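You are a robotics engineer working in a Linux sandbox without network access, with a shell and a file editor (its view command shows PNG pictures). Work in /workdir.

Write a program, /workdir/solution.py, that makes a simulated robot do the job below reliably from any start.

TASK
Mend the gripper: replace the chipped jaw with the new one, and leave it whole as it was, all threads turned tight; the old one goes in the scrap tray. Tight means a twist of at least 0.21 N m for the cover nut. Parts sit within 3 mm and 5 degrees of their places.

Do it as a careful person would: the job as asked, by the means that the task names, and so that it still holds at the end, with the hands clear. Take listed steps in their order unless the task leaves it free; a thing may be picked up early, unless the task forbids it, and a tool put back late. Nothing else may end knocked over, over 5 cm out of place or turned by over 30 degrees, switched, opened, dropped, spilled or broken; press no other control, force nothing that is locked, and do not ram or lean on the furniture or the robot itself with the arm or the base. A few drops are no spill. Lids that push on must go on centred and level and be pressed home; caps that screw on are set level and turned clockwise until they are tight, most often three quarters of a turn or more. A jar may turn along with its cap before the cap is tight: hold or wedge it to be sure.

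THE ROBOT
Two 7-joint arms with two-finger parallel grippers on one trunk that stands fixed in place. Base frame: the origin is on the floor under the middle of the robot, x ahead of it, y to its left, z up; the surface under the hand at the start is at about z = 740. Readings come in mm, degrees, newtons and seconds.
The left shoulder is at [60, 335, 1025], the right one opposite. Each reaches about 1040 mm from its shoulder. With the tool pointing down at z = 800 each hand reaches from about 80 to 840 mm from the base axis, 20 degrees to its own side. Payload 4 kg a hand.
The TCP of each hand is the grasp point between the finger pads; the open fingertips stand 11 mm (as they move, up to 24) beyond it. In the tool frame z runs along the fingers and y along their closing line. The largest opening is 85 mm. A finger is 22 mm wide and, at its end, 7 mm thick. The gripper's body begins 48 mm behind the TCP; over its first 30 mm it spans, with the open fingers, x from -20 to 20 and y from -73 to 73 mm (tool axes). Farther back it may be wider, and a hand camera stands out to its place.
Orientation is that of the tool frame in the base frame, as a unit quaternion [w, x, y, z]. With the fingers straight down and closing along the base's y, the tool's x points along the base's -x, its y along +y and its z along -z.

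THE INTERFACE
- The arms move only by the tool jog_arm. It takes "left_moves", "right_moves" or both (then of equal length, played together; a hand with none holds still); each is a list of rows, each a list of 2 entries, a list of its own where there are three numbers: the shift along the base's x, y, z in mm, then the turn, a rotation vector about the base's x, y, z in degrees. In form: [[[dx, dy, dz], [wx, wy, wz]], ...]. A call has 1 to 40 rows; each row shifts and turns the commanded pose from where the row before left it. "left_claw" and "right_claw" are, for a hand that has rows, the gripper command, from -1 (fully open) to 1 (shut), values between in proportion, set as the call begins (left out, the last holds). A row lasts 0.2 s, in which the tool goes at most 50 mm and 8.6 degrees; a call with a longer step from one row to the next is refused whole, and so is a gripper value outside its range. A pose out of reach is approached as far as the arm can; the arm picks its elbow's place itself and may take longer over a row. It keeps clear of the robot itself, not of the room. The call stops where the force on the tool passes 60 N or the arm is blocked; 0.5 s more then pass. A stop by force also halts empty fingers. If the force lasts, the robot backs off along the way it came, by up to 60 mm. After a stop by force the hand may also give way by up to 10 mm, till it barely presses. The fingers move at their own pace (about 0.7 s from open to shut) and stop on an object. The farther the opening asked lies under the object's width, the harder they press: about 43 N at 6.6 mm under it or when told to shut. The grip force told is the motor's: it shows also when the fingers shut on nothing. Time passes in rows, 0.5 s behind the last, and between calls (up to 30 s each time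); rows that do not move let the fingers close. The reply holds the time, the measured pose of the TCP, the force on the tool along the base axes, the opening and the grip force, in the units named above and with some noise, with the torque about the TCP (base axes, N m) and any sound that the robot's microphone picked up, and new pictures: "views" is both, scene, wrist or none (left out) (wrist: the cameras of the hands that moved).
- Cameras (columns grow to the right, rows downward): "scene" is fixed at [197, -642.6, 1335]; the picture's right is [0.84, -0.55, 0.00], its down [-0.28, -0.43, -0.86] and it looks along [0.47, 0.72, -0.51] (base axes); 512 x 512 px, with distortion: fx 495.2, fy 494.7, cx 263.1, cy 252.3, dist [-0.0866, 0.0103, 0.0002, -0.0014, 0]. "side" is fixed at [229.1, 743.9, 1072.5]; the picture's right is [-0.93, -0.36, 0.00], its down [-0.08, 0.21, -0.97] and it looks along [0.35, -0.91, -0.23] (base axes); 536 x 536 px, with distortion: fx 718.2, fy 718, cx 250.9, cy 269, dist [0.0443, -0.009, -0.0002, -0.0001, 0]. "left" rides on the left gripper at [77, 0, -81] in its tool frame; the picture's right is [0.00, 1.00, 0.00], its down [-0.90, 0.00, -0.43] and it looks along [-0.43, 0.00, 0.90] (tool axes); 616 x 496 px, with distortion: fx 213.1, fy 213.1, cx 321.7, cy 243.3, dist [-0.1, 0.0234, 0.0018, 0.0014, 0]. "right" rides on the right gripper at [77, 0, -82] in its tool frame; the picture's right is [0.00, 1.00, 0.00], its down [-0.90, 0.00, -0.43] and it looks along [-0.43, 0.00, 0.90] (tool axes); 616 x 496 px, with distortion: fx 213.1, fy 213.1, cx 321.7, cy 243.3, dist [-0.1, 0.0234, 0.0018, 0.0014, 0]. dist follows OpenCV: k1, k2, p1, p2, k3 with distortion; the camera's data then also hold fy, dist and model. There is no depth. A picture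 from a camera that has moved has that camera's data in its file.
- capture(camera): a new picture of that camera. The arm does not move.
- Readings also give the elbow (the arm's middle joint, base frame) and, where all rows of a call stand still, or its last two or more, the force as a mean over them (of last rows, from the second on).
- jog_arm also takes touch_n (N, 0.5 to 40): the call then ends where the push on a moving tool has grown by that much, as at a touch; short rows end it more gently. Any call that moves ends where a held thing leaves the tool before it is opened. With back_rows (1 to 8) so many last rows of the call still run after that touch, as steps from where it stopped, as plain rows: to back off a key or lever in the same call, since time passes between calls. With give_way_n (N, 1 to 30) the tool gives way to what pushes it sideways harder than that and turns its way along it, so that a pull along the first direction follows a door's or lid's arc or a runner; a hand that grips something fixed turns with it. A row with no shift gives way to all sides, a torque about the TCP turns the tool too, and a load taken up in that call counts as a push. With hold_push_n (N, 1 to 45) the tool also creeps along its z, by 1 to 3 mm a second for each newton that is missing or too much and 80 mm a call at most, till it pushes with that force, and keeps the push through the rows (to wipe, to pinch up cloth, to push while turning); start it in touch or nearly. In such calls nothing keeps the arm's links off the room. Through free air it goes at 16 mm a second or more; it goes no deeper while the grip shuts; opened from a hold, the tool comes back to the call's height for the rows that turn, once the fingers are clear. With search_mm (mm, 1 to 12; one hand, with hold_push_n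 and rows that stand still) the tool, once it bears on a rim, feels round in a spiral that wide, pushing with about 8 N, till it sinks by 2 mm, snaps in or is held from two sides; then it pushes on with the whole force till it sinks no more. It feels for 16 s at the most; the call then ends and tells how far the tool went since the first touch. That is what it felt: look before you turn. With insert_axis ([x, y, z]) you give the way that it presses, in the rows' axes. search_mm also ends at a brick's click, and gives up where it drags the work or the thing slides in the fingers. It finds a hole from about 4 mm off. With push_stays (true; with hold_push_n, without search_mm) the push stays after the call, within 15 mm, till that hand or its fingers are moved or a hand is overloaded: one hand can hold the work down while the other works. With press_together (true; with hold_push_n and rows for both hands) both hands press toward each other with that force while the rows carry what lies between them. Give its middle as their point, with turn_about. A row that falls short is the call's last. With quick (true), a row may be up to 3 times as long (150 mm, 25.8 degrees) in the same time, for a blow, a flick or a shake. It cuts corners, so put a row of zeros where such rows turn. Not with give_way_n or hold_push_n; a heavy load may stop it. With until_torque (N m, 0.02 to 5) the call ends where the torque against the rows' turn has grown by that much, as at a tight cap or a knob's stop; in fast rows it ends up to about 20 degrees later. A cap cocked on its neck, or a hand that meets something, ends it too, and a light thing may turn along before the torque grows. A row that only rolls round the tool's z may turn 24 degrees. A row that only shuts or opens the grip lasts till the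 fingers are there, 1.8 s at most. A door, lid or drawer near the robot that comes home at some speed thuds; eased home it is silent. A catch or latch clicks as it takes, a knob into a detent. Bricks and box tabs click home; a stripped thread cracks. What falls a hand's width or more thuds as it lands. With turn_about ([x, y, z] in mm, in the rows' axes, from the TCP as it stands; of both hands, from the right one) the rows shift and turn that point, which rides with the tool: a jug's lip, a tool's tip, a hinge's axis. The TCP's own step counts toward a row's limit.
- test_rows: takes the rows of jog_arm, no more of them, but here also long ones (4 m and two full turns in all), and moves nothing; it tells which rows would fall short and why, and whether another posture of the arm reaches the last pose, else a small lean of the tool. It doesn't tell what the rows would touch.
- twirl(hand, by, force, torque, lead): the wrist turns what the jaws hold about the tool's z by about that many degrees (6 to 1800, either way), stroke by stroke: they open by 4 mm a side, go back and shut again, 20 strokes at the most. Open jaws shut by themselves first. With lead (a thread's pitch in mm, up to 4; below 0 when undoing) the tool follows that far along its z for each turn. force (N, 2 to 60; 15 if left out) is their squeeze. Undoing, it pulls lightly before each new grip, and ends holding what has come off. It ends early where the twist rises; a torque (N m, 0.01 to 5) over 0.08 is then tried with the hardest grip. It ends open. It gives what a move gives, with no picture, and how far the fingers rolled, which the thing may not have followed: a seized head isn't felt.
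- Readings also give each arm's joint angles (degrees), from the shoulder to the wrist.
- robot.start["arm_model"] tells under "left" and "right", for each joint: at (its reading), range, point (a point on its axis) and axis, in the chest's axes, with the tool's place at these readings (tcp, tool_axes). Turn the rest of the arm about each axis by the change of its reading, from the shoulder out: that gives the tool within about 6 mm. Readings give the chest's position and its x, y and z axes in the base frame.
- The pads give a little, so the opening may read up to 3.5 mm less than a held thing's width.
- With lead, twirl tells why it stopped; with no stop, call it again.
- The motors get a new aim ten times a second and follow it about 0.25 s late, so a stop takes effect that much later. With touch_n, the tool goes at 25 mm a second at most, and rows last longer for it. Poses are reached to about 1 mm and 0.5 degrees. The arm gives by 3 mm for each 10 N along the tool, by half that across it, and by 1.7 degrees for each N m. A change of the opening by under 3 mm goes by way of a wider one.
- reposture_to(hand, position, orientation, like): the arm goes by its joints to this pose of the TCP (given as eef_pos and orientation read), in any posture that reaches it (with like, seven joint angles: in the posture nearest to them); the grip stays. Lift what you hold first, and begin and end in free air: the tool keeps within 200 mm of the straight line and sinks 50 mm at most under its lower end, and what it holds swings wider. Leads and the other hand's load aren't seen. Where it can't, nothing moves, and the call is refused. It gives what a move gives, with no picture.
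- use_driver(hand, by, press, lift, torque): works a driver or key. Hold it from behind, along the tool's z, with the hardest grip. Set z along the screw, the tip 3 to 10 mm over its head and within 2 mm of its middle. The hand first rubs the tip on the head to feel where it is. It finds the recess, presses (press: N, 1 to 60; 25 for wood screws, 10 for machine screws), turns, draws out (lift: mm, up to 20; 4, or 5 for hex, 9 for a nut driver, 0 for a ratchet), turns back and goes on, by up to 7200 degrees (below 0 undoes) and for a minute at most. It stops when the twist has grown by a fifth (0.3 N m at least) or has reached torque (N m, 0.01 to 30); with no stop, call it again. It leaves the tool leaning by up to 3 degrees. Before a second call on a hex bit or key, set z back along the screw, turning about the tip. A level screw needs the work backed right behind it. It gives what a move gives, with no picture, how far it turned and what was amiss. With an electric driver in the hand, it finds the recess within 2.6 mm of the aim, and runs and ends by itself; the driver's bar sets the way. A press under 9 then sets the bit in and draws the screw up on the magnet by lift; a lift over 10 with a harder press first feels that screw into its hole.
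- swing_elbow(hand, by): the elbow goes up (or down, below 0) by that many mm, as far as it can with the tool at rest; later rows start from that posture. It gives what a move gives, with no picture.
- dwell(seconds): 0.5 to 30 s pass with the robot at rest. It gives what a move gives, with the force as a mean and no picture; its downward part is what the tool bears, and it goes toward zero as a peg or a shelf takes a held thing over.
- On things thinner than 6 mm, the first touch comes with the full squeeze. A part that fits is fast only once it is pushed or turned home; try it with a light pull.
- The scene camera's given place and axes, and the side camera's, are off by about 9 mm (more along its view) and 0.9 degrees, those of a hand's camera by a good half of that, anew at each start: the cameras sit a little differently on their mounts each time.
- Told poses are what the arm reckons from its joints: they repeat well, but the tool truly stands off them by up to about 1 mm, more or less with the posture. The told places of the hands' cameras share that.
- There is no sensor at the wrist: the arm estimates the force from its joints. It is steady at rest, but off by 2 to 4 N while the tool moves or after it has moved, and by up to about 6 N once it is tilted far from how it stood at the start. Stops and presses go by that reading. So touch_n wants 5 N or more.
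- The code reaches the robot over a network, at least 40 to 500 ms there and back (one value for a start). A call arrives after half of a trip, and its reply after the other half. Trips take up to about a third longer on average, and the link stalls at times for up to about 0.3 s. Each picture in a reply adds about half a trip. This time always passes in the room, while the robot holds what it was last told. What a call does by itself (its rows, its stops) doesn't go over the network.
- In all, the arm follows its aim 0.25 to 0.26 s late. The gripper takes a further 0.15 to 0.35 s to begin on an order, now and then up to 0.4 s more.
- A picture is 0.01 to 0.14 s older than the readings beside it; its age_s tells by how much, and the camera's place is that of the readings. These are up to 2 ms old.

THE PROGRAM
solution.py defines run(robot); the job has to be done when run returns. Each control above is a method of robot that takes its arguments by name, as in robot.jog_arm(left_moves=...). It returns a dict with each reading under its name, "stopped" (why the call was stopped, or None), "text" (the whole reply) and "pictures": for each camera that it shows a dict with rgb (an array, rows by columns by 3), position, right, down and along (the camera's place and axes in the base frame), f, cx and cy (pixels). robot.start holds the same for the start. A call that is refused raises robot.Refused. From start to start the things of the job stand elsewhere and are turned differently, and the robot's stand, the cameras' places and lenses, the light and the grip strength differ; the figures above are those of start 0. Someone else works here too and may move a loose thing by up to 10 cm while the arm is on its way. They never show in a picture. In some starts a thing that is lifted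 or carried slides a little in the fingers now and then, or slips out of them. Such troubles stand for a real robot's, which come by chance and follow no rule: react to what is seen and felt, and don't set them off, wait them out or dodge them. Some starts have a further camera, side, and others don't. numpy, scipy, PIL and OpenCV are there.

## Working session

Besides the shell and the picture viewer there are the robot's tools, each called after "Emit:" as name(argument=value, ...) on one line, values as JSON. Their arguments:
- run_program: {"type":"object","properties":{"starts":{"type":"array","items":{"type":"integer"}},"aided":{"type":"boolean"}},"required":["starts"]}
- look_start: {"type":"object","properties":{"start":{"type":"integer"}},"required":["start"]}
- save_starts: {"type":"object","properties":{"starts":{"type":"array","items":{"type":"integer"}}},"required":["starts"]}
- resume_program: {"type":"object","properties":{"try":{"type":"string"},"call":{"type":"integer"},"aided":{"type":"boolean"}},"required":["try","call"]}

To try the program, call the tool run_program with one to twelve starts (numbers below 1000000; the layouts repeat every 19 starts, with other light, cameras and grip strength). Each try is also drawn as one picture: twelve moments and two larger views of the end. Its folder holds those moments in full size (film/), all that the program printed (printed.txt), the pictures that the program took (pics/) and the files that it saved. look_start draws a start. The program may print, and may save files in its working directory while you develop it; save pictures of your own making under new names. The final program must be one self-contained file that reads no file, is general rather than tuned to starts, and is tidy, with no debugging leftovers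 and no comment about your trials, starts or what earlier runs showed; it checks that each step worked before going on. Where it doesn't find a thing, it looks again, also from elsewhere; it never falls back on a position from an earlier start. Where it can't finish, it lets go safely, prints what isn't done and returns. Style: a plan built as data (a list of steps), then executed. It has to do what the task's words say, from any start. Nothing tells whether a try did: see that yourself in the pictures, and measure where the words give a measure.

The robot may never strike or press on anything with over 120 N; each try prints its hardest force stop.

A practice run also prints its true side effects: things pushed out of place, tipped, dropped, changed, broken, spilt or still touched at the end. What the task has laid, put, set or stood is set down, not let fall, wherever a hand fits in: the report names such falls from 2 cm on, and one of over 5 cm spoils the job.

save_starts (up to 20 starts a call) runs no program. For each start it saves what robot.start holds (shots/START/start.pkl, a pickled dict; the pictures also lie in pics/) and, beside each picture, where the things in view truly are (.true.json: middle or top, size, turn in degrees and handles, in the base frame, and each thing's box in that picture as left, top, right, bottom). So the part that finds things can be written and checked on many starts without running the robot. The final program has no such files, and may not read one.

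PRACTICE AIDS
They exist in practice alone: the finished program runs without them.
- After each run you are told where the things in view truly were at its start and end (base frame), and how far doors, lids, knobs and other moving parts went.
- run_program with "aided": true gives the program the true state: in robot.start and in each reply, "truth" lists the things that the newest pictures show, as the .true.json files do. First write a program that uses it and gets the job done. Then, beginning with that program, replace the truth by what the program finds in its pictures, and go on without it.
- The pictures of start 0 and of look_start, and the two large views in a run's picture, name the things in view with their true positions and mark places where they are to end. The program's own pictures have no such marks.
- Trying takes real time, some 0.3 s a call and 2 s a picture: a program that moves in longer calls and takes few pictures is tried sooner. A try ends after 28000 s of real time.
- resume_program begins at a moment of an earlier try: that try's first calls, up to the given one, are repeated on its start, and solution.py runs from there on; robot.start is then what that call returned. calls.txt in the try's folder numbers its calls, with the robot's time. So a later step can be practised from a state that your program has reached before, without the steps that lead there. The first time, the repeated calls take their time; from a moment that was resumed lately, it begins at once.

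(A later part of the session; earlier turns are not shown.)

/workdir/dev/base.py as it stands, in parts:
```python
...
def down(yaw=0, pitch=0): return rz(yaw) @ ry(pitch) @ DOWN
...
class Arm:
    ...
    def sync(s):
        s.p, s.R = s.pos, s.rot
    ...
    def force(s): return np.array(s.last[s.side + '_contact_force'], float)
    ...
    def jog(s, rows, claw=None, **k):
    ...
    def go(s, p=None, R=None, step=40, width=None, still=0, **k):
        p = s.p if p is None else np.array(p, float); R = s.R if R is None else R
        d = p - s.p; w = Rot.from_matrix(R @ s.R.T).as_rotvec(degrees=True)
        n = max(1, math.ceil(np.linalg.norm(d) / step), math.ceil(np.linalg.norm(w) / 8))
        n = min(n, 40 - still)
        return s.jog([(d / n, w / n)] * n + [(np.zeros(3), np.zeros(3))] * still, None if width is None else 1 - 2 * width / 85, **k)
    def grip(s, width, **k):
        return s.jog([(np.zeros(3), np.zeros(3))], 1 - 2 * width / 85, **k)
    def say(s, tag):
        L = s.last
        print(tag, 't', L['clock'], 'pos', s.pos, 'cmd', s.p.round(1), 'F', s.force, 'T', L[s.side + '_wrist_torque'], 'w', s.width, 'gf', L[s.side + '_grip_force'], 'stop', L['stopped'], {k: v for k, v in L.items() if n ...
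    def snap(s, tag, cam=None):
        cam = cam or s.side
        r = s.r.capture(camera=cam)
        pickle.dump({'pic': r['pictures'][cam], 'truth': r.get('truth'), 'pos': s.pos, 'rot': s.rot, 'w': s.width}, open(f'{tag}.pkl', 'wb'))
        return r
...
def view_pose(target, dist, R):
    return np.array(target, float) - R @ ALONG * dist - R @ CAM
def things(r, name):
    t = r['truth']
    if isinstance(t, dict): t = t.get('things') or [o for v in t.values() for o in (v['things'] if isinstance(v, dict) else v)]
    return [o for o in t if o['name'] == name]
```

View /workdir/my/b.png

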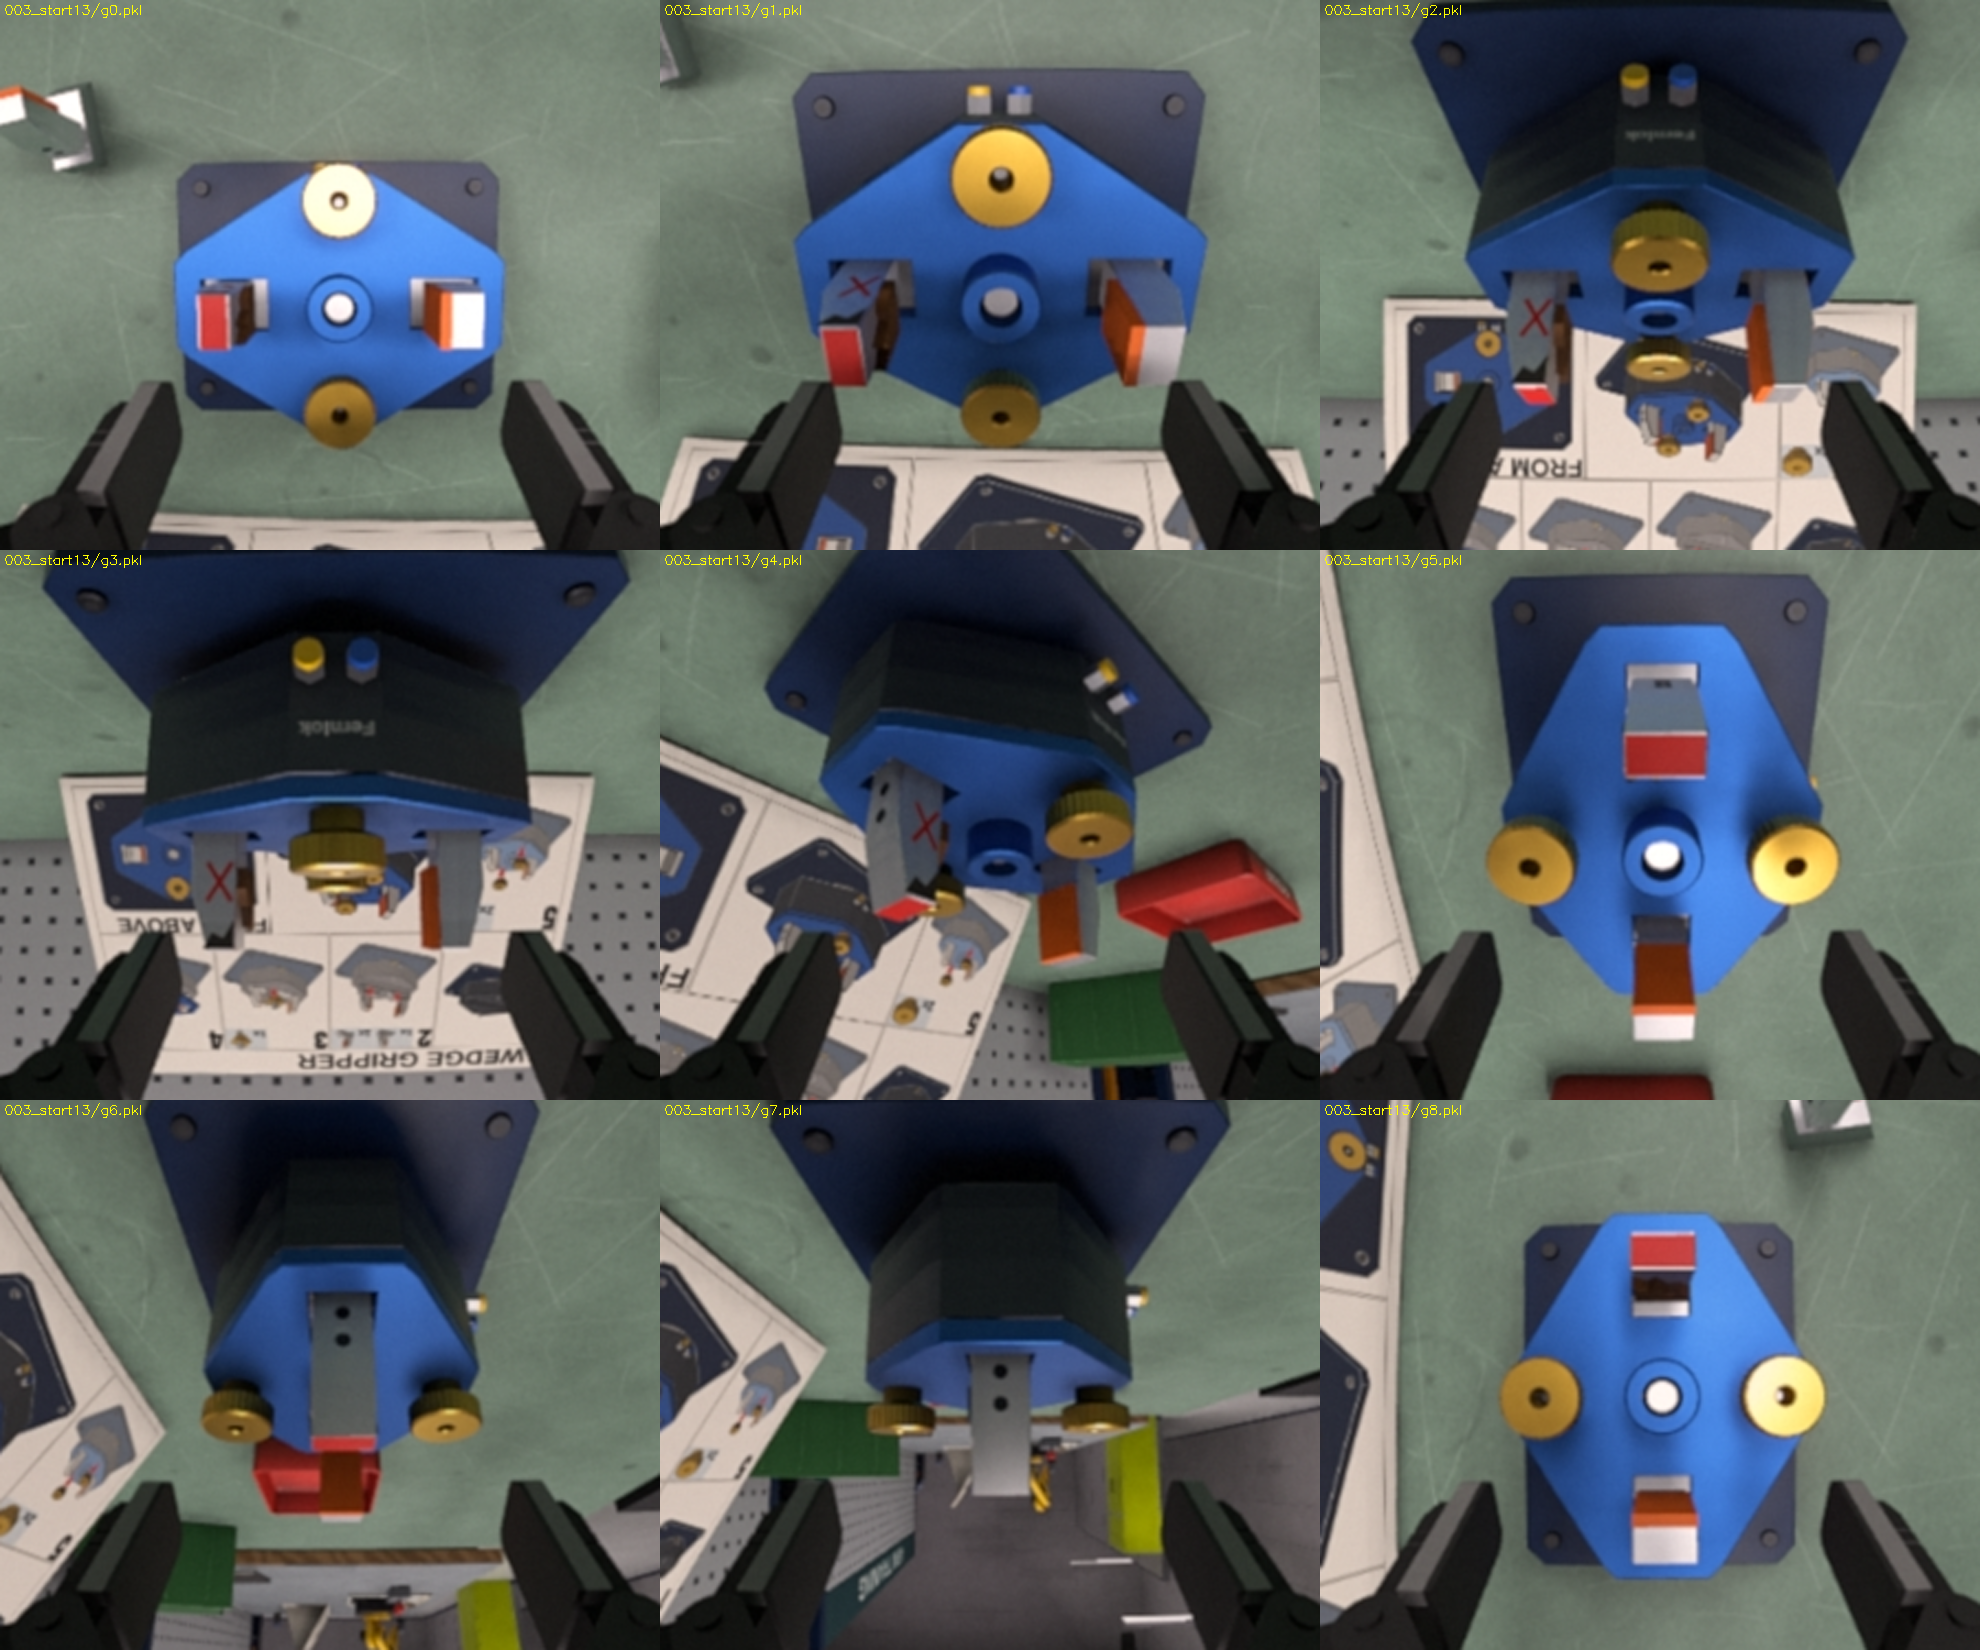

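View /workdir/my/a.png

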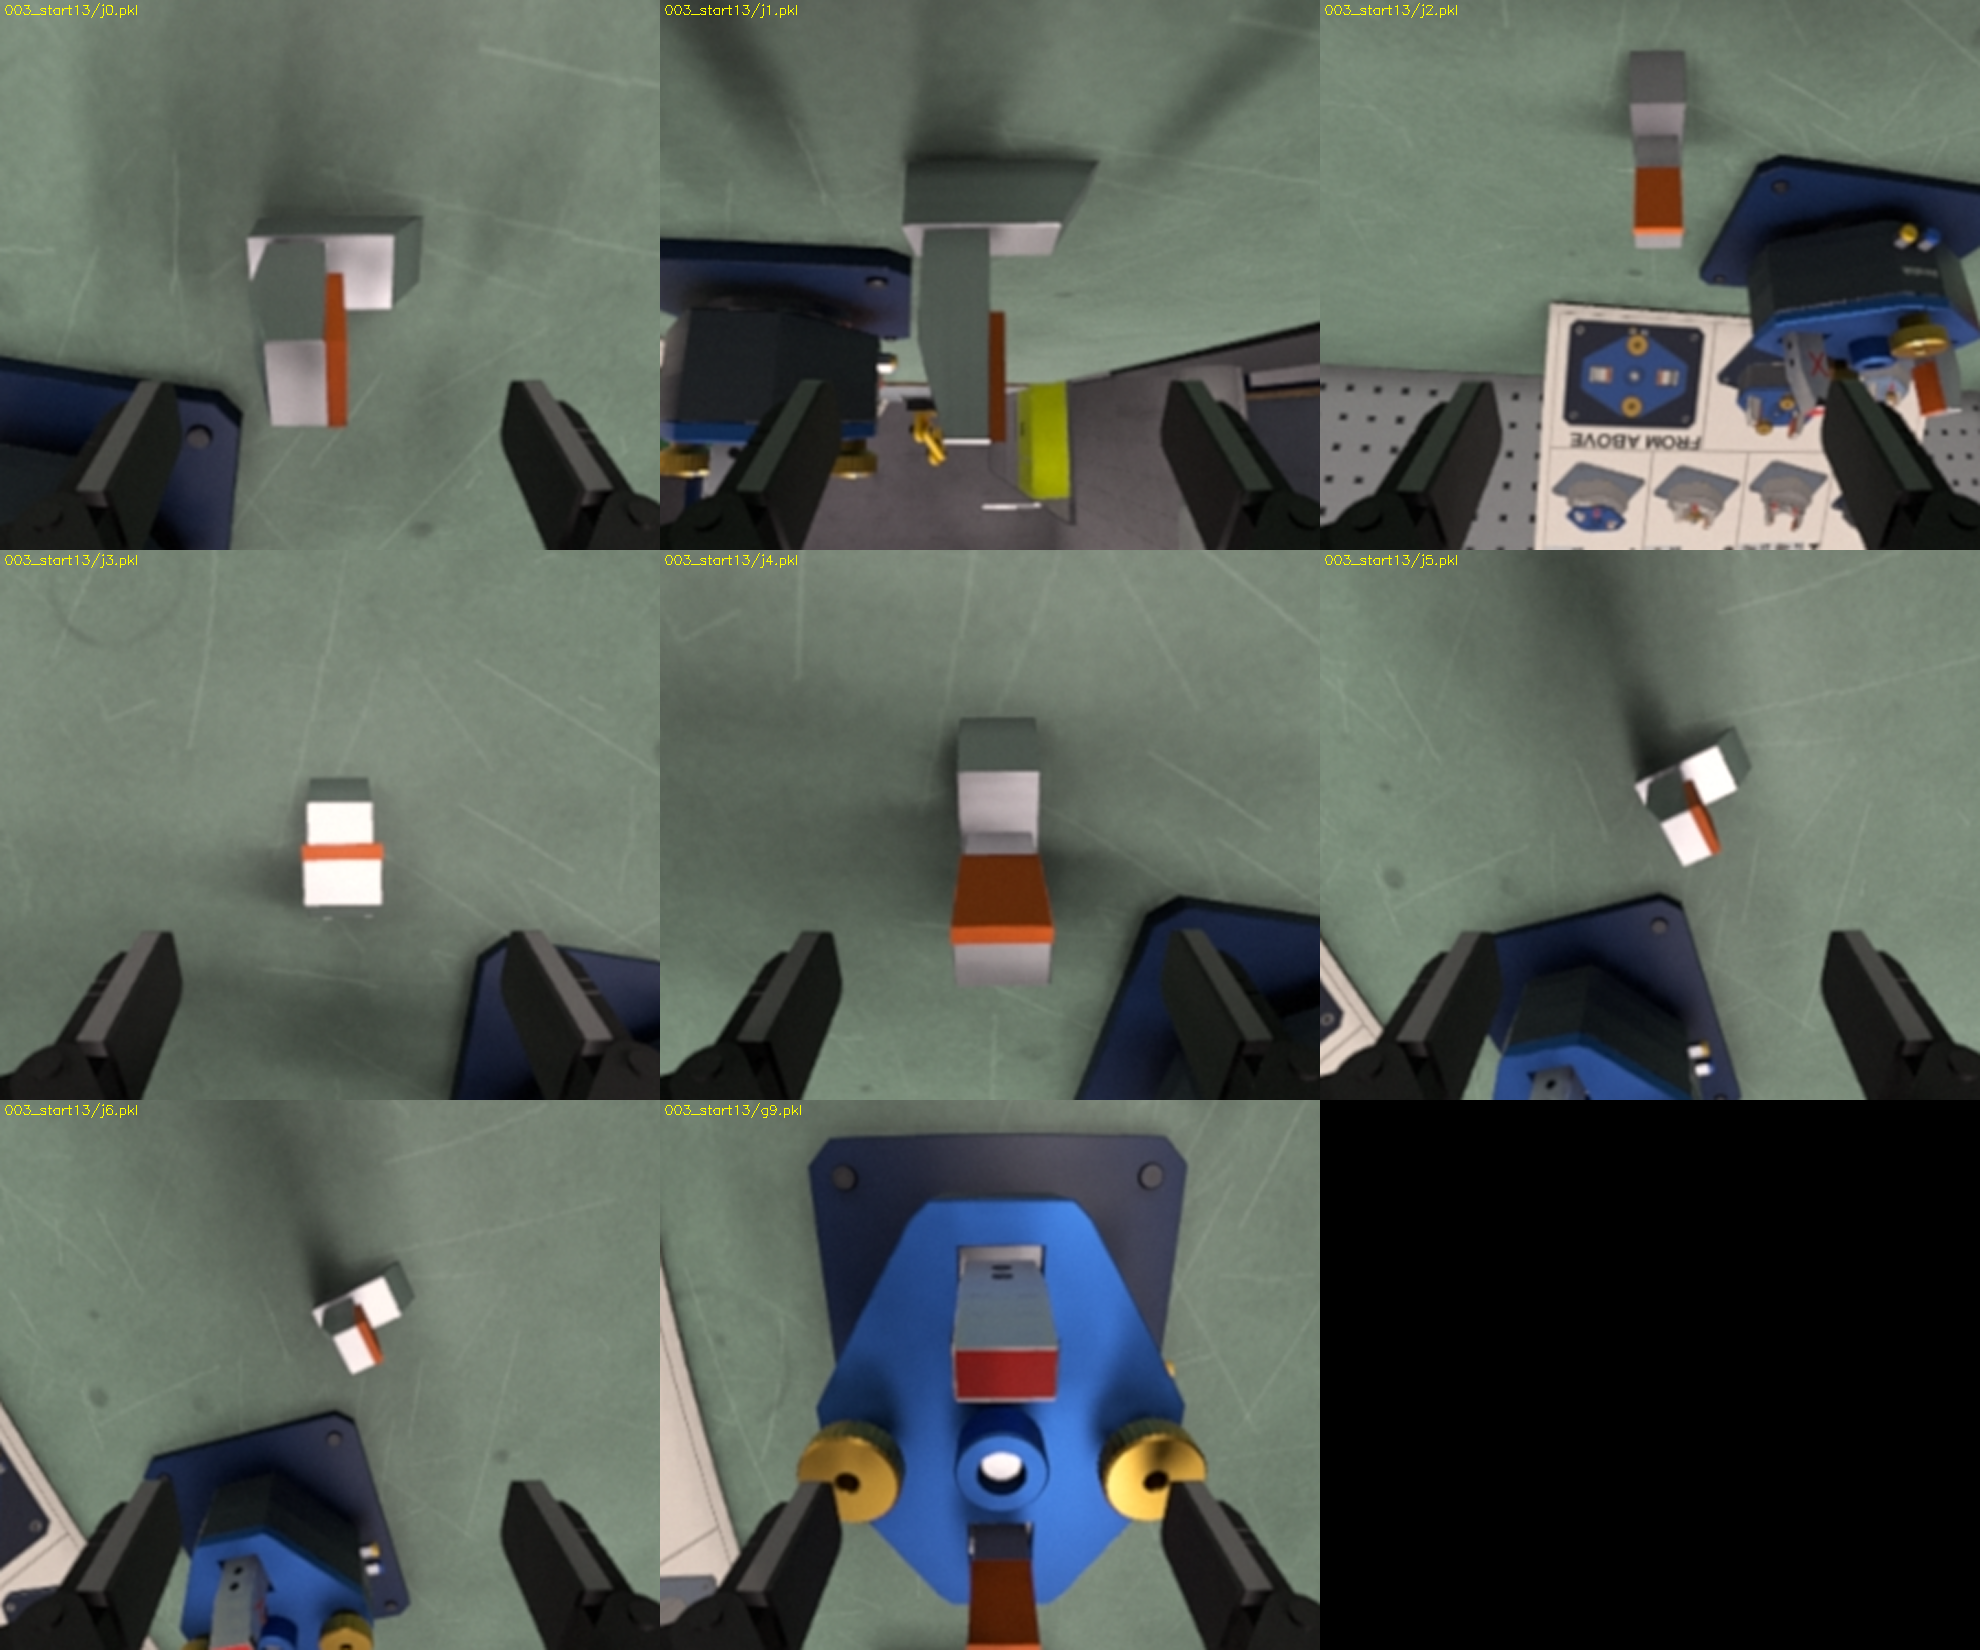

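```bash
cd /workdir; cat dev/base.py - > solution.py <<'E'
def tr(a, *names):
    r = a.r.capture(camera=a.side)
    print('   TRUTH', [(o['name'], o['centre'], o['yaw'], o['tilt']) for n in names for o in things(r, n)])
def extra(a):
    print('   ', [l for l in a.last['text'].split('\n') if not l.startswith(('left_', 'right_e', 'right_o', 'right_c', 'right_w', 'right_g', 'chest', 'clock'))])
def run(robot):
    a = Arm(robot, 'right'); l = Arm(robot, 'left')
    l.go([400, 400, 1100])
    R = down(-90)
    for k, (x, park) in enumerate([(546, [420, -60]), (634, [420, 10])]):
        a.go([x, -50, 900], R, width=45); a.say('above'); extra(a)
        a.go([x, -50, 848], step=15, still=2); a.say('at'); a.snap(f'nut{k}_at')
        for i in range(8):
            a.last = robot.twirl(hand='right', by=-360 if k == 0 else -1800, force=40, lead=-1.0); a.sync(); a.say('tw'); extra(a); tr(a, 'cover nut')
            if a.width < 31: break
        a.go(a.p + [0, 0, 50], step=10); a.say('up'); a.snap(f'nut{k}_up'); tr(a, 'cover nut')
        a.go(park + [900], R); a.go(park + [785]); a.go(park + [755], step=4, touch_n=6); a.say('set'); extra(a)
        a.grip(45); a.go(park + [900]); tr(a, 'cover nut')
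    a.go([590, -50, 920], R, width=40); a.snap('nonuts')
E
```

```text
(no output)
```

Emit:
run_program(starts=[13], aided=true)

```text
start 13: the program ran to its end; ended at 649 s after 49 calls; force stops 0; side effects: none; picture: runs/004_start13/film.png
truly, at the start (base frame, mm): gripper jaw middle [590.0, -15.0, 829.0], turned 90.0 degrees; new jaw middle [489.0, -208.0, 777.0], turned 10.0 degrees; drive wedge middle [590.0, -50.0, 802.0], turned -90.0 degrees; gripper cover middle [590.0, -50.0, 824.0], turned -90.0 degrees; cover nut middle [546.0, -50.0, 830.0], turned -90.0 degrees; cover nut middle [634.0, -50.0, 830.0], turned -90.0 degrees; chipped jaw middle [590.0, -85.0, 829.0], turned -90.0 degrees; scrap top [610.0, 250.0, 744.0], turned -90.0 degrees; scrap tray middle [610.0, 250.0, 757.0], turned -90.0 degrees; leaflet middle [838.0, -57.0, 873.0], turned -92.0 degrees
truly, at the end (base frame, mm): gripper jaw middle [590.0, -15.0, 829.0], turned 90.0 degrees; new jaw middle [489.0, -208.0, 777.0], turned 10.0 degrees; drive wedge middle [590.0, -50.0, 802.0], turned -90.0 degrees; gripper cover middle [590.0, -49.0, 824.0], turned -90.0 degrees; cover nut middle [546.0, -50.0, 836.0], turned -91.0 degrees; cover nut middle [421.0, 9.0, 750.0], turned -90.0 degrees; chipped jaw middle [590.0, -85.0, 829.0], turned -90.0 degrees; scrap top [610.0, 250.0, 744.0], turned -90.0 degrees; leaflet middle [838.0, -57.0, 873.0], turned -92.0 degrees; scrap tray middle [610.0, 250.0, 757.0], turned -90.0 degrees
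848.] F [0.  0.2 5.4] T [-0.08, 0.02, 0.03] w 45.2 gf 1.0 stop None {}
tw t 491.1 pos [633.6 -49.7 853.4] cmd [633.6 -49.7 853.4] F [-0.7  0.4  0.9] T [-0.06, -0.25, 0.01] w 43.9 gf 0.1 stop None {'fingers rolled': -830.0, 'strokes': 6}
    ['right_mean force: [-0.75, 0.43, 0.64]', 'right_joint angles: [12.3, 59.8, -37.7, 53.8, 33.4, 75.6, 156.8]', 'fingers rolled: -830.0', 'strokes: 6']
   TRUTH [('cover nut', [546.0, -50.0, 836.0], -91.0, 0), ('cover nut', [634.0, -50.0, 832.0], 20.0, 0)]
tw t 564.1 pos [633.7 -50.1 855.9] cmd [633.7 -50.1 855.9] F [ 0.2 -0.5 -0.2] T [0.05, -0.08, -0.22] w 43.9 gf 0.0 stop None {'fingers rolled': -720.0, 'strokes': 5}
    ['right_mean force: [0.14, -0.56, -0.16]', 'right_joint angles: [11.9, 59.2, -37.5, 54.6, 32.7, 74.6, 156.8]', 'fingers rolled: -720.0', 'strokes: 5']
   TRUTH [('cover nut', [546.0, -50.0, 836.0], -91.0, 0), ('cover nut', [634.0, -50.0, 834.0], 19.0, 0)]
tw t 634.1 pos [633.  -50.5 861.5] cmd [633.  -50.5 861.5] F [ 0.2 -1.2 -0.8] T [0.25, -0.17, -0.26] w 28.4 gf 32.6 stop it has come off its thread and is still held {'fingers rolled': -720.0, 'strokes': 5}
    ['right_joint angles: [12.0, 59.2, -37.7, 53.4, 32.4, 76.2, 157.2]', 'fingers rolled: -720.0', 'strokes: 5', 'stopped: it has come off its thread and is still held']
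   TRUTH [('cover nut', [546.0, -50.0, 836.0], -91.0, 0), ('cover nut', [634.0, -51.0, 840.0], 19.0, 1)]
up t 636.1 pos [633.  -50.  912.3] cmd [633.  -50.5 911.5] F [-0.1  0.3 -0.9] T [-0.08, -0.12, -0.19] w 28.4 gf 32.8 stop None {}
   TRUTH [('cover nut', [546.0, -50.0, 836.0], -91.0, 0), ('cover nut', [634.0, -50.0, 891.0], 19.0, 1)]
set t 643.6 pos [420.4   9.6 771.4] cmd [420.4   9.6 771.4] F [ 0.8 -1.1  0.6] T [0.19, -0.02, -0.12] w 28.4 gf 32.8 stop stopped in row 6 (right hand): the force on the tool changed by as much as was asked; the commanded pose now lies on the row's line, as far along as the tool got {'stopped in row 6 (right hand)': "the force on the tool changed by as much as was asked; the commanded pose now lies on the row's line, as far along as the tool got"}
    ['right_joint angles: [35.2, 45.7, -12.7, 95.7, 14.0, 40.1, 35.3]', "right joints allow a turn about the tool's z of: [270.0, -180.0]", "stopped in row 6 (right hand): the force on the tool changed by as much as was asked; the commanded pose now lies on the row's line, as far along as the tool got"]
   TRUTH [('cover nut', [546.0, -50.0, 836.0], -91.0, 0), ('cover nut', [421.0, 9.0, 750.0], -90.0, 0)]
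```

```bash
cd /workdir; cat $(ls -d runs/* | tail -1)/printed.txt
```

```text
above t 5.4 pos [545.9 -50.7 899.1] cmd [546. -50. 900.] F [-0.3  0.2  0.6] T [-0.03, -0.06, -0.1] w 45.2 gf 0.1 stop None {}
    ['right_joint angles: [19.7, 42.7, -19.1, 73.6, 14.2, 66.0, 50.1]', "right joints allow a turn about the tool's z of: [270.0, -150.0]"]
at t 7.4 pos [547.1 -50.  851.6] cmd [546. -50. 848.] F [-0.7 -0.3  6.9] T [-0.06, -0.14, -0.13] w 45.5 gf 0.1 stop None {}
tw t 49.3 pos [545.9 -50.1 852.9] cmd [545.9 -50.1 852.9] F [0.6 0.1 0.5] T [0.02, -0.05, -0.12] w 43.9 gf 0.2 stop None {'fingers rolled': -360.0, 'strokes': 4}
    ['right_mean force: [0.6, -0.03, 0.48]', 'right_joint angles: [20.0, 45.9, -18.6, 76.8, 15.5, 59.9, 48.8]', 'fingers rolled: -360.0', 'strokes: 4']
   TRUTH [('cover nut', [546.0, -50.0, 831.0], -90.0, 0), ('cover nut', [634.0, -50.0, 830.0], -90.0, 0)]
tw t 91.7 pos [545.8 -50.  853.7] cmd [545.8 -50.  853.7] F [ 0.  -0.2  1.6] T [0.02, -0.2, -0.01] w 43.9 gf 0.1 stop None {'fingers rolled': -360.0, 'strokes': 4}
    ['right_mean force: [0.06, -0.08, 1.61]', 'right_joint angles: [20.2, 45.7, -18.5, 76.9, 15.8, 59.8, 48.4]', 'fingers rolled: -360.0', 'strokes: 4']
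   TRUTH [('cover nut', [546.0, -50.0, 832.0], -90.0, 0), ('cover nut', [634.0, -50.0, 830.0], -90.0, 0)]
tw t 135.2 pos [545.6 -50.1 855.1] cmd [545.6 -50.1 855.1] F [-0.1 -1.2  1.1] T [0.34, -0.14, -0.08] w 43.9 gf 0.0 stop None {'fingers rolled': -360.0, 'strokes': 4}
    ['right_mean force: [0.1, -1.12, 0.97]', 'right_joint angles: [20.3, 45.4, -18.5, 77.3, 16.0, 59.4, 48.1]', 'fingers rolled: -360.0', 'strokes: 4']
   TRUTH [('cover nut', [546.0, -50.0, 833.0], -90.0, 0), ('cover nut', [634.0, -50.0, 830.0], -90.0, 0)]
tw t 179.6 pos [545.5 -49.7 855.9] cmd [545.5 -49.7 855.9] F [-0.7 -0.1  1.6] T [0.05, -0.08, -0.21] w 43.9 gf 0.1 stop None {'fingers rolled': -360.0, 'strokes': 4}
    ['right_mean force: [-0.57, -0.17, 1.46]', 'right_joint angles: [20.0, 45.3, -18.7, 77.4, 16.0, 59.3, 48.4]', 'fingers rolled: -360.0', 'strokes: 4']
   TRUTH [('cover nut', [546.0, -50.0, 834.0], -90.0, 0), ('cover nut', [634.0, -50.0, 830.0], -90.0, 0)]
tw t 223.6 pos [545.7 -49.7 857.3] cmd [545.7 -49.7 857.3] F [-0.1  0.2  0.2] T [0.07, -0.13, -0.1] w 43.9 gf 0.0 stop None {'fingers rolled': -360.0, 'strokes': 4}
    ['right_mean force: [-0.02, 0.09, 0.25]', 'right_joint angles: [20.0, 45.2, -18.9, 77.3, 16.1, 59.6, 48.7]', 'fingers rolled: -360.0', 'strokes: 4']
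   TRUTH [('cover nut', [546.0, -50.0, 835.0], -90.0, 0), ('cover nut', [634.0, -50.0, 830.0], -90.0, 0)]
tw t 266.8 pos [545.4 -50.3 859.2] cmd [545.4 -50.3 859.2] F [ 0.  -1.1  0.4] T [0.06, -0.13, -0.13] w 43.9 gf 0.1 stop None {'fingers rolled': -360.0, 'strokes': 4}
    ['right_mean force: [0.08, -1.32, 0.26]', 'right_joint angles: [20.1, 44.7, -18.8, 78.0, 16.4, 59.0, 48.8]', 'fingers rolled: -360.0', 'strokes: 4']
   TRUTH [('cover nut', [546.0, -50.0, 836.0], -89.0, 0), ('cover nut', [634.0, -50.0, 830.0], -90.0, 0)]
tw t 333.4 pos [545.3 -49.9 861.6] cmd [545.3 -49.9 861.6] F [-0.4  0.8  0.2] T [-0.04, -0.26, -0.17] w 43.2 gf 0.1 stop None {'fingers rolled': -360.0, 'strokes': 8}
    ['right_mean force: [-0.4, 0.81, 0.18]', 'right_joint angles: [19.3, 44.7, -20.2, 78.0, 17.5, 59.2, 53.8]', 'fingers rolled: -360.0', 'strokes: 8']
   TRUTH [('cover nut', [546.0, -50.0, 836.0], -87.0, 0), ('cover nut', [634.0, -50.0, 830.0], -90.0, 0)]
tw t 396.8 pos [545.2 -50.8 862.8] cmd [545.2 -50.8 862.8] F [0.  0.5 1. ] T [-0.04, -0.22, -0.11] w 43.9 gf 0.1 stop it turns too hard, or the strokes slip, at about 0.61 N m {'fingers rolled': -322.0, 'strokes': 8}
    ['right_mean force: [-0.13, 0.42, 1.11]', 'right_joint angles: [22.0, 43.8, -15.2, 78.2, 13.5, 58.7, 37.0]', 'fingers rolled: -322.0', 'strokes: 8', 'stopped: it turns too hard, or the strokes slip, at about 0.61 N m']
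   TRUTH [('cover nut', [546.0, -50.0, 836.0], -91.0, 0), ('cover nut', [634.0, -50.0, 830.0], -90.0, 0)]
up t 398.9 pos [544.8 -50.8 913. ] cmd [545.2 -50.8 912.8] F [-0.8  0.1  1.3] T [0.07, -0.29, -0.08] w 43.9 gf 0.0 stop None {}
   TRUTH [('cover nut', [546.0, -50.0, 836.0], -91.0, 0), ('cover nut', [634.0, -50.0, 830.0], -90.0, 0)]
set t 405.0 pos [419.7 -59.9 762. ] cmd [419.7 -59.9 762. ] F [-0.6 -0.6  2.8] T [0.18, -0.13, -0.11] w 43.9 gf 0.2 stop stopped in row 8 (right hand): the force on the tool changed by as much as was asked; the commanded pose now lies on the row's line, as far along as the tool got {'stopped in row 8 (right hand)': "the force on the tool changed by as much as was asked; the commanded pose now lies on the row's line, as far along as the tool got"}
    ['right_joint angles: [26.4, 43.5, -15.6, 105.2, 19.6, 33.9, 35.4]', "right joints allow a turn about the tool's z of: [280.0, -180.0]", "stopped in row 8 (right hand): the force on the tool changed by as much as was asked; the commanded pose now lies on the row's line, as far along as the tool got"]
   TRUTH [('cover nut', [546.0, -50.0, 836.0], -91.0, 0), ('cover nut', [634.0, -50.0, 830.0], -90.0, 0)]
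above t 410.7 pos [634.7 -50.6 899. ] cmd [634. -50. 900.] F [-0.5 -0.4  0.3] T [0.01, -0.12, -0.09] w 45.2 gf 0.0 stop None {}
    ['right_joint angles: [18.8, 53.9, -19.0, 50.5, 15.7, 77.7, 56.5]', "right joints allow a turn about the tool's z of: [260.0, -130.0]"]
at t 412.6 pos [635.3 -49.5 851.9] cmd [634. -50. 848.] F [0.  0.2 5.4] T [-0.08, 0.02, 0.03] w 45.2 gf 1.0 stop None {}
tw t 491.1 pos [633.6 -49.7 853.4] cmd [633.6 -49.7 853.4] F [-0.7  0.4  0.9] T [-0.06, -0.25, 0.01] w 43.9 gf 0.1 stop None {'fingers rolled': -830.0, 'strokes': 6}
    ['right_mean force: [-0.75, 0.43, 0.64]', 'right_joint angles: [12.3, 59.8, -37.7, 53.8, 33.4, 75.6, 156.8]', 'fingers rolled: -830.0', 'strokes: 6']
   TRUTH [('cover nut', [546.0, -50.0, 836.0], -91.0, 0), ('cover nut', [634.0, -50.0, 832.0], 20.0, 0)]
tw t 564.1 pos [633.7 -50.1 855.9] cmd [633.7 -50.1 855.9] F [ 0.2 -0.5 -0.2] T [0.05, -0.08, -0.22] w 43.9 gf 0.0 stop None {'fingers rolled': -720.0, 'strokes': 5}
    ['right_mean force: [0.14, -0.56, -0.16]', 'right_joint angles: [11.9, 59.2, -37.5, 54.6, 32.7, 74.6, 156.8]', 'fingers rolled: -720.0', 'strokes: 5']
   TRUTH [('cover nut', [546.0, -50.0, 836.0], -91.0, 0), ('cover nut', [634.0, -50.0, 834.0], 19.0, 0)]
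tw t 634.1 pos [633.  -50.5 861.5] cmd [633.  -50.5 861.5] F [ 0.2 -1.2 -0.8] T [0.25, -0.17, -0.26] w 28.4 gf 32.6 stop it has come off its thread and is still held {'fingers rolled': -720.0, 'strokes': 5}
    ['right_joint angles: [12.0, 59.2, -37.7, 53.4, 32.4, 76.2, 157.2]', 'fingers rolled: -720.0', 'strokes: 5', 'stopped: it has come off its thread and is still held']
   TRUTH [('cover nut', [546.0, -50.0, 836.0], -91.0, 0), ('cover nut', [634.0, -51.0, 840.0], 19.0, 1)]
up t 636.1 pos [633.  -50.  912.3] cmd [633.  -50.5 911.5] F [-0.1  0.3 -0.9] T [-0.08, -0.12, -0.19] w 28.4 gf 32.8 stop None {}
   TRUTH [('cover nut', [546.0, -50.0, 836.0], -91.0, 0), ('cover nut', [634.0, -50.0, 891.0], 19.0, 1)]
set t 643.6 pos [420.4   9.6 771.4] cmd [420.4   9.6 771.4] F [ 0.8 -1.1  0.6] T [0.19, -0.02, -0.12] w 28.4 gf 32.8 stop stopped in row 6 (right hand): the force on the tool changed by as much as was asked; the commanded pose now lies on the row's line, as far along as the tool got {'stopped in row 6 (right hand)': "the force on the tool changed by as much as was asked; the commanded pose now lies on the row's line, as far along as the tool got"}
    ['right_joint angles: [35.2, 45.7, -12.7, 95.7, 14.0, 40.1, 35.3]', "right joints allow a turn about the tool's z of: [270.0, -180.0]", "stopped in row 6 (right hand): the force on the tool changed by as much as was asked; the commanded pose now lies on the row's line, as far along as the tool got"]
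   TRUTH [('cover nut', [546.0, -50.0, 836.0], -91.0, 0), ('cover nut', [421.0, 9.0, 750.0], -90.0, 0)]
```

```bash
cd /workdir; cat >> dev/base.py <<'E'
Z3 = np.zeros(3)
def tr(a, *names):
    r = a.r.capture(camera=a.side)
    print('   TRUTH', [(o['name'], o['centre'], o['yaw'], o['tilt']) for n in names for o in things(r, n)])
def extra(a):
    print('   ', [l for l in a.last['text'].split('\n') if not l.startswith(('left_', 'right_e', 'right_o', 'right_c', 'right_w', 'right_g', 'chest', 'clock'))])
def roll(a, deg, step=20, dz=0, **k):
    n = math.ceil(abs(deg) / step)
    return a.jog([(np.array([0, 0, dz / n]), a.R[:, 2] * deg / n)] * n, **k)
E
sed -i "s/'stop', L\['stopped'\], {k: v for k, v in L.items() if not k.startswith(('left', 'right', 'chest'))/'stop', str(L['stopped'])[:90], {k: v for k, v in L.items() if not k.startswith(('left', 'right', 'chest', 'stopped'))/" dev/base.py
cat dev/base.py - > solution.py <<'E'
def run(robot):
    a = Arm(robot, 'right'); l = Arm(robot, 'left')
    R = down(-90); x = 546
    a.go([x, -50, 900], R, width=38); a.say('above')
    a.go([x, -50, 853], step=15, still=2); a.say('at'); a.snap('nut_at')
    a.grip(0); a.say('grip')
    for i in range(8):
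        a.go(a.p + [0, 0, 1], still=2); a.say('pull')
    tr(a, 'cover nut')
    if a.force[2] < -5:
        a.go(a.p - [0, 0, 8]); a.say('back')
        roll(a, 120); a.say('in'); tr(a, 'cover nut')
        a.go(a.p + [0, 0, 2], still=2); a.say('pull')
        for i in range(10):
            roll(a, -20); a.say('out')
        tr(a, 'cover nut')
    a.go(a.p + [0, 0, 50], step=5, touch_n=12); a.say('up'); tr(a, 'cover nut')
    park = [420, -60]
    a.go(park + [900], R); a.go(park + [785]); a.go(park + [755], step=4, touch_n=6); a.say('set'); extra(a)
    a.grip(45); a.go(park + [900]); tr(a, 'cover nut')
    a.go([590, -50, 920], R, width=40); a.snap('nonuts')
    a.go([590, -50, 846], step=10, still=2); a.say('boss'); a.snap('boss')
    a.grip(0); a.say('grip'); a.snap('boss_held')
    a.go([590, -50, 920], step=5, touch_n=15, still=3); a.say('up'); a.snap('cover_up'); tr(a, 'gripper cover', 'drive wedge', 'chipped jaw', 'gripper jaw')
    a.go([450, 150, 920]); a.go([450, 150, 785]); a.go([450, 150, 765], step=4, touch_n=6); a.say('set');
    a.grip(45); a.go([450, 150, 860]); a.snap('cover_parked'); tr(a, 'gripper cover')
    a.go([450, 150, 920], width=85)
    c = np.array([590, -50, 812.])
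    for i, (yaw, pitch, d) in enumerate([(-90, 25, 185), (-90, 0, 175), (-90, -35, 215), (-45, -35, 205), (0, 25, 180), (0, 0, 175), (0, -35, 185), (0, -55, 180)]):
        R = down(yaw, pitch)
        a.go(view_pose(c, d, R), R); a.say(f'g{i}'); a.snap(f'g{i}')
    a.go([560, -50, 920], down(-90))
E
```

```text
(no output)
```

Emit:
resume_program(try="004_start13", call=49, aided=true)

```text
start 13: the program ran to its end; ended at 728 s after 55 calls; force stops 0; side effects: none; picture: runs/005_start13/film.png
truly, at the start (base frame, mm): gripper jaw middle [590.0, -15.0, 829.0], turned 90.0 degrees; new jaw middle [489.0, -208.0, 777.0], turned 10.0 degrees; drive wedge middle [590.0, -50.0, 802.0], turned -90.0 degrees; gripper cover middle [590.0, -50.0, 824.0], turned -90.0 degrees; cover nut middle [546.0, -50.0, 830.0], turned -90.0 degrees; cover nut middle [634.0, -50.0, 830.0], turned -90.0 degrees; chipped jaw middle [590.0, -85.0, 829.0], turned -90.0 degrees; scrap top [610.0, 250.0, 744.0], turned -90.0 degrees; scrap tray middle [610.0, 250.0, 757.0], turned -90.0 degrees; leaflet middle [838.0, -57.0, 873.0], turned -92.0 degrees
truly, at the end (base frame, mm): gripper jaw middle [590.0, -15.0, 829.0], turned 90.0 degrees; new jaw middle [489.0, -208.0, 777.0], turned 10.0 degrees; drive wedge middle [590.0, -50.0, 802.0], turned -90.0 degrees; gripper cover middle [449.0, 151.0, 752.0], turned -90.0 degrees; cover nut middle [420.0, -60.0, 750.0], turned -90.0 degrees; cover nut middle [421.0, 9.0, 750.0], turned -90.0 degrees; chipped jaw middle [590.0, -85.0, 829.0], turned -90.0 degrees; scrap top [610.0, 250.0, 744.0], turned -90.0 degrees; leaflet middle [838.0, -57.0, 873.0], turned -92.0 degrees; scrap tray middle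 [610.0, 250.0, 757.0], turned -90.0 degrees
.31, -0.54, -0.03]
left_grip_width: 85.1
left_grip_force: 0.0
left_joint angles: [-69.4, 15.3, -73.6, 90.2, 14.7, 85.6, 175.2]
left_elbow: [88.1, 431.9, 1431.9]
right_eef_pos: [590.6, 13.7, 892.8]
right_orientation: [0.176, 0.685, 0.686, -0.17]
right_contact_force: [-0.3, 1.0, 1.6]
right_wrist_torque: [0.12, -0.14, -0.14]
right_grip_width: 85.1
right_grip_force: 0.1
right_joint angles: [42.7, 77.4, -4.7, 3.8, 27.9, 116.7, 54.4]
right_elbow: [365.9, -56.1, 1116.9]
right hand out of reach, approached as far as the arm can: row 5 (row 5: joint 4, 6 at its end (1 is at the shoulder); short by 14.0 mm and 6.0 degrees)
right joints allow a turn about the tool's z of: [230.0, -120.0]
chest position: [0.1, -0.0, 1024.7]
chest axes: [[1.0, 0.0, 0.0], [0.0, 1.0, 0.0], [0.0, 0.0, 1.0]]
g2 t 710.2 pos [590.6  13.7 892.8] cmd [590.6  13.7 892.8] F [-0.3  1.   1.6] T [0.12, -0.14, -0.14] w 85.1 gf 0.1 stop None {}
g3 t 713.0 pos [541.4  -1.6 891.2] cmd [541.5  -1.5 890.5] F [ 0.  -0.2 -0.4] T [-0.02, -0.14, -0.11] w 85.1 gf 0.0 stop None {}
SHORT clock: 716.4
left_eef_pos: [399.6, 399.4, 1100.0]
left_orientation: [0.0, 0.0, 1.0, 0.0]
left_contact_force: [-2.6, -0.3, -0.5]
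left_wrist_torque: [-0.05, -0.48, 0.09]
left_grip_width: 85.1
left_grip_force: 0.2
left_joint angles: [-69.4, 15.3, -73.6, 90.2, 14.7, 85.5, 175.3]
left_elbow: [88.1, 431.9, 1431.9]
right_eef_pos: [616.1, -45.5, 886.4]
right_orientation: [-0.167, 0.04, 0.985, -0.011]
right_contact_force: [-1.2, 0.3, 2.6]
right_wrist_torque: [0.01, -0.37, -0.07]
right_grip_width: 85.1
right_grip_force: 0.1
right_joint angles: [22.7, 77.0, -31.6, 3.9, 22.7, 117.2, 147.9]
right_elbow: [439.9, -177.9, 1122.9]
right hand out of reach, approached as far as the arm can: row 10 (row 10: joint 4, 6 at its end (1 is at the shoulder); short by 10.0 mm and 7.0 degrees)
right joints allow a turn about the tool's z of: [320.0, -30.0]
chest position: [0.1, -0.0, 1024.7]
chest axes: [[1.0, 0.0, 0.0], [0.0, 1.0, 0.0], [0.0, 0.0, 1.0]]
g4 t 716.4 pos [616.1 -45.5 886.4] cmd [616.1 -45.5 886.4] F [-1.2  0.3  2.6] T [0.01, -0.37, -0.07] w 85.1 gf 0.1 stop None {}
g5 t 718.6 pos [591.3 -49.6 888.2] cmd [591.8 -50.  888.5] F [ 0.2  0.  -0.1] T [-0.02, -0.04, -0.09] w 85.1 gf 0.0 stop None {}
g6 t 720.9 pos [539.1 -49.9 880.9] cmd [538.8 -50.  880.6] F [ 0.7 -1.1 -0.1] T [0.22, -0.18, 0.12] w 85.1 gf 0.0 stop None {}
g7 t 723.6 pos [522.5 -48.2 857.9] cmd [523.4 -50.  858.2] F [-0.4 -1.3  0.8] T [0.2, -0.24, 0.26] w 85.1 gf 0.0 stop None {}
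```

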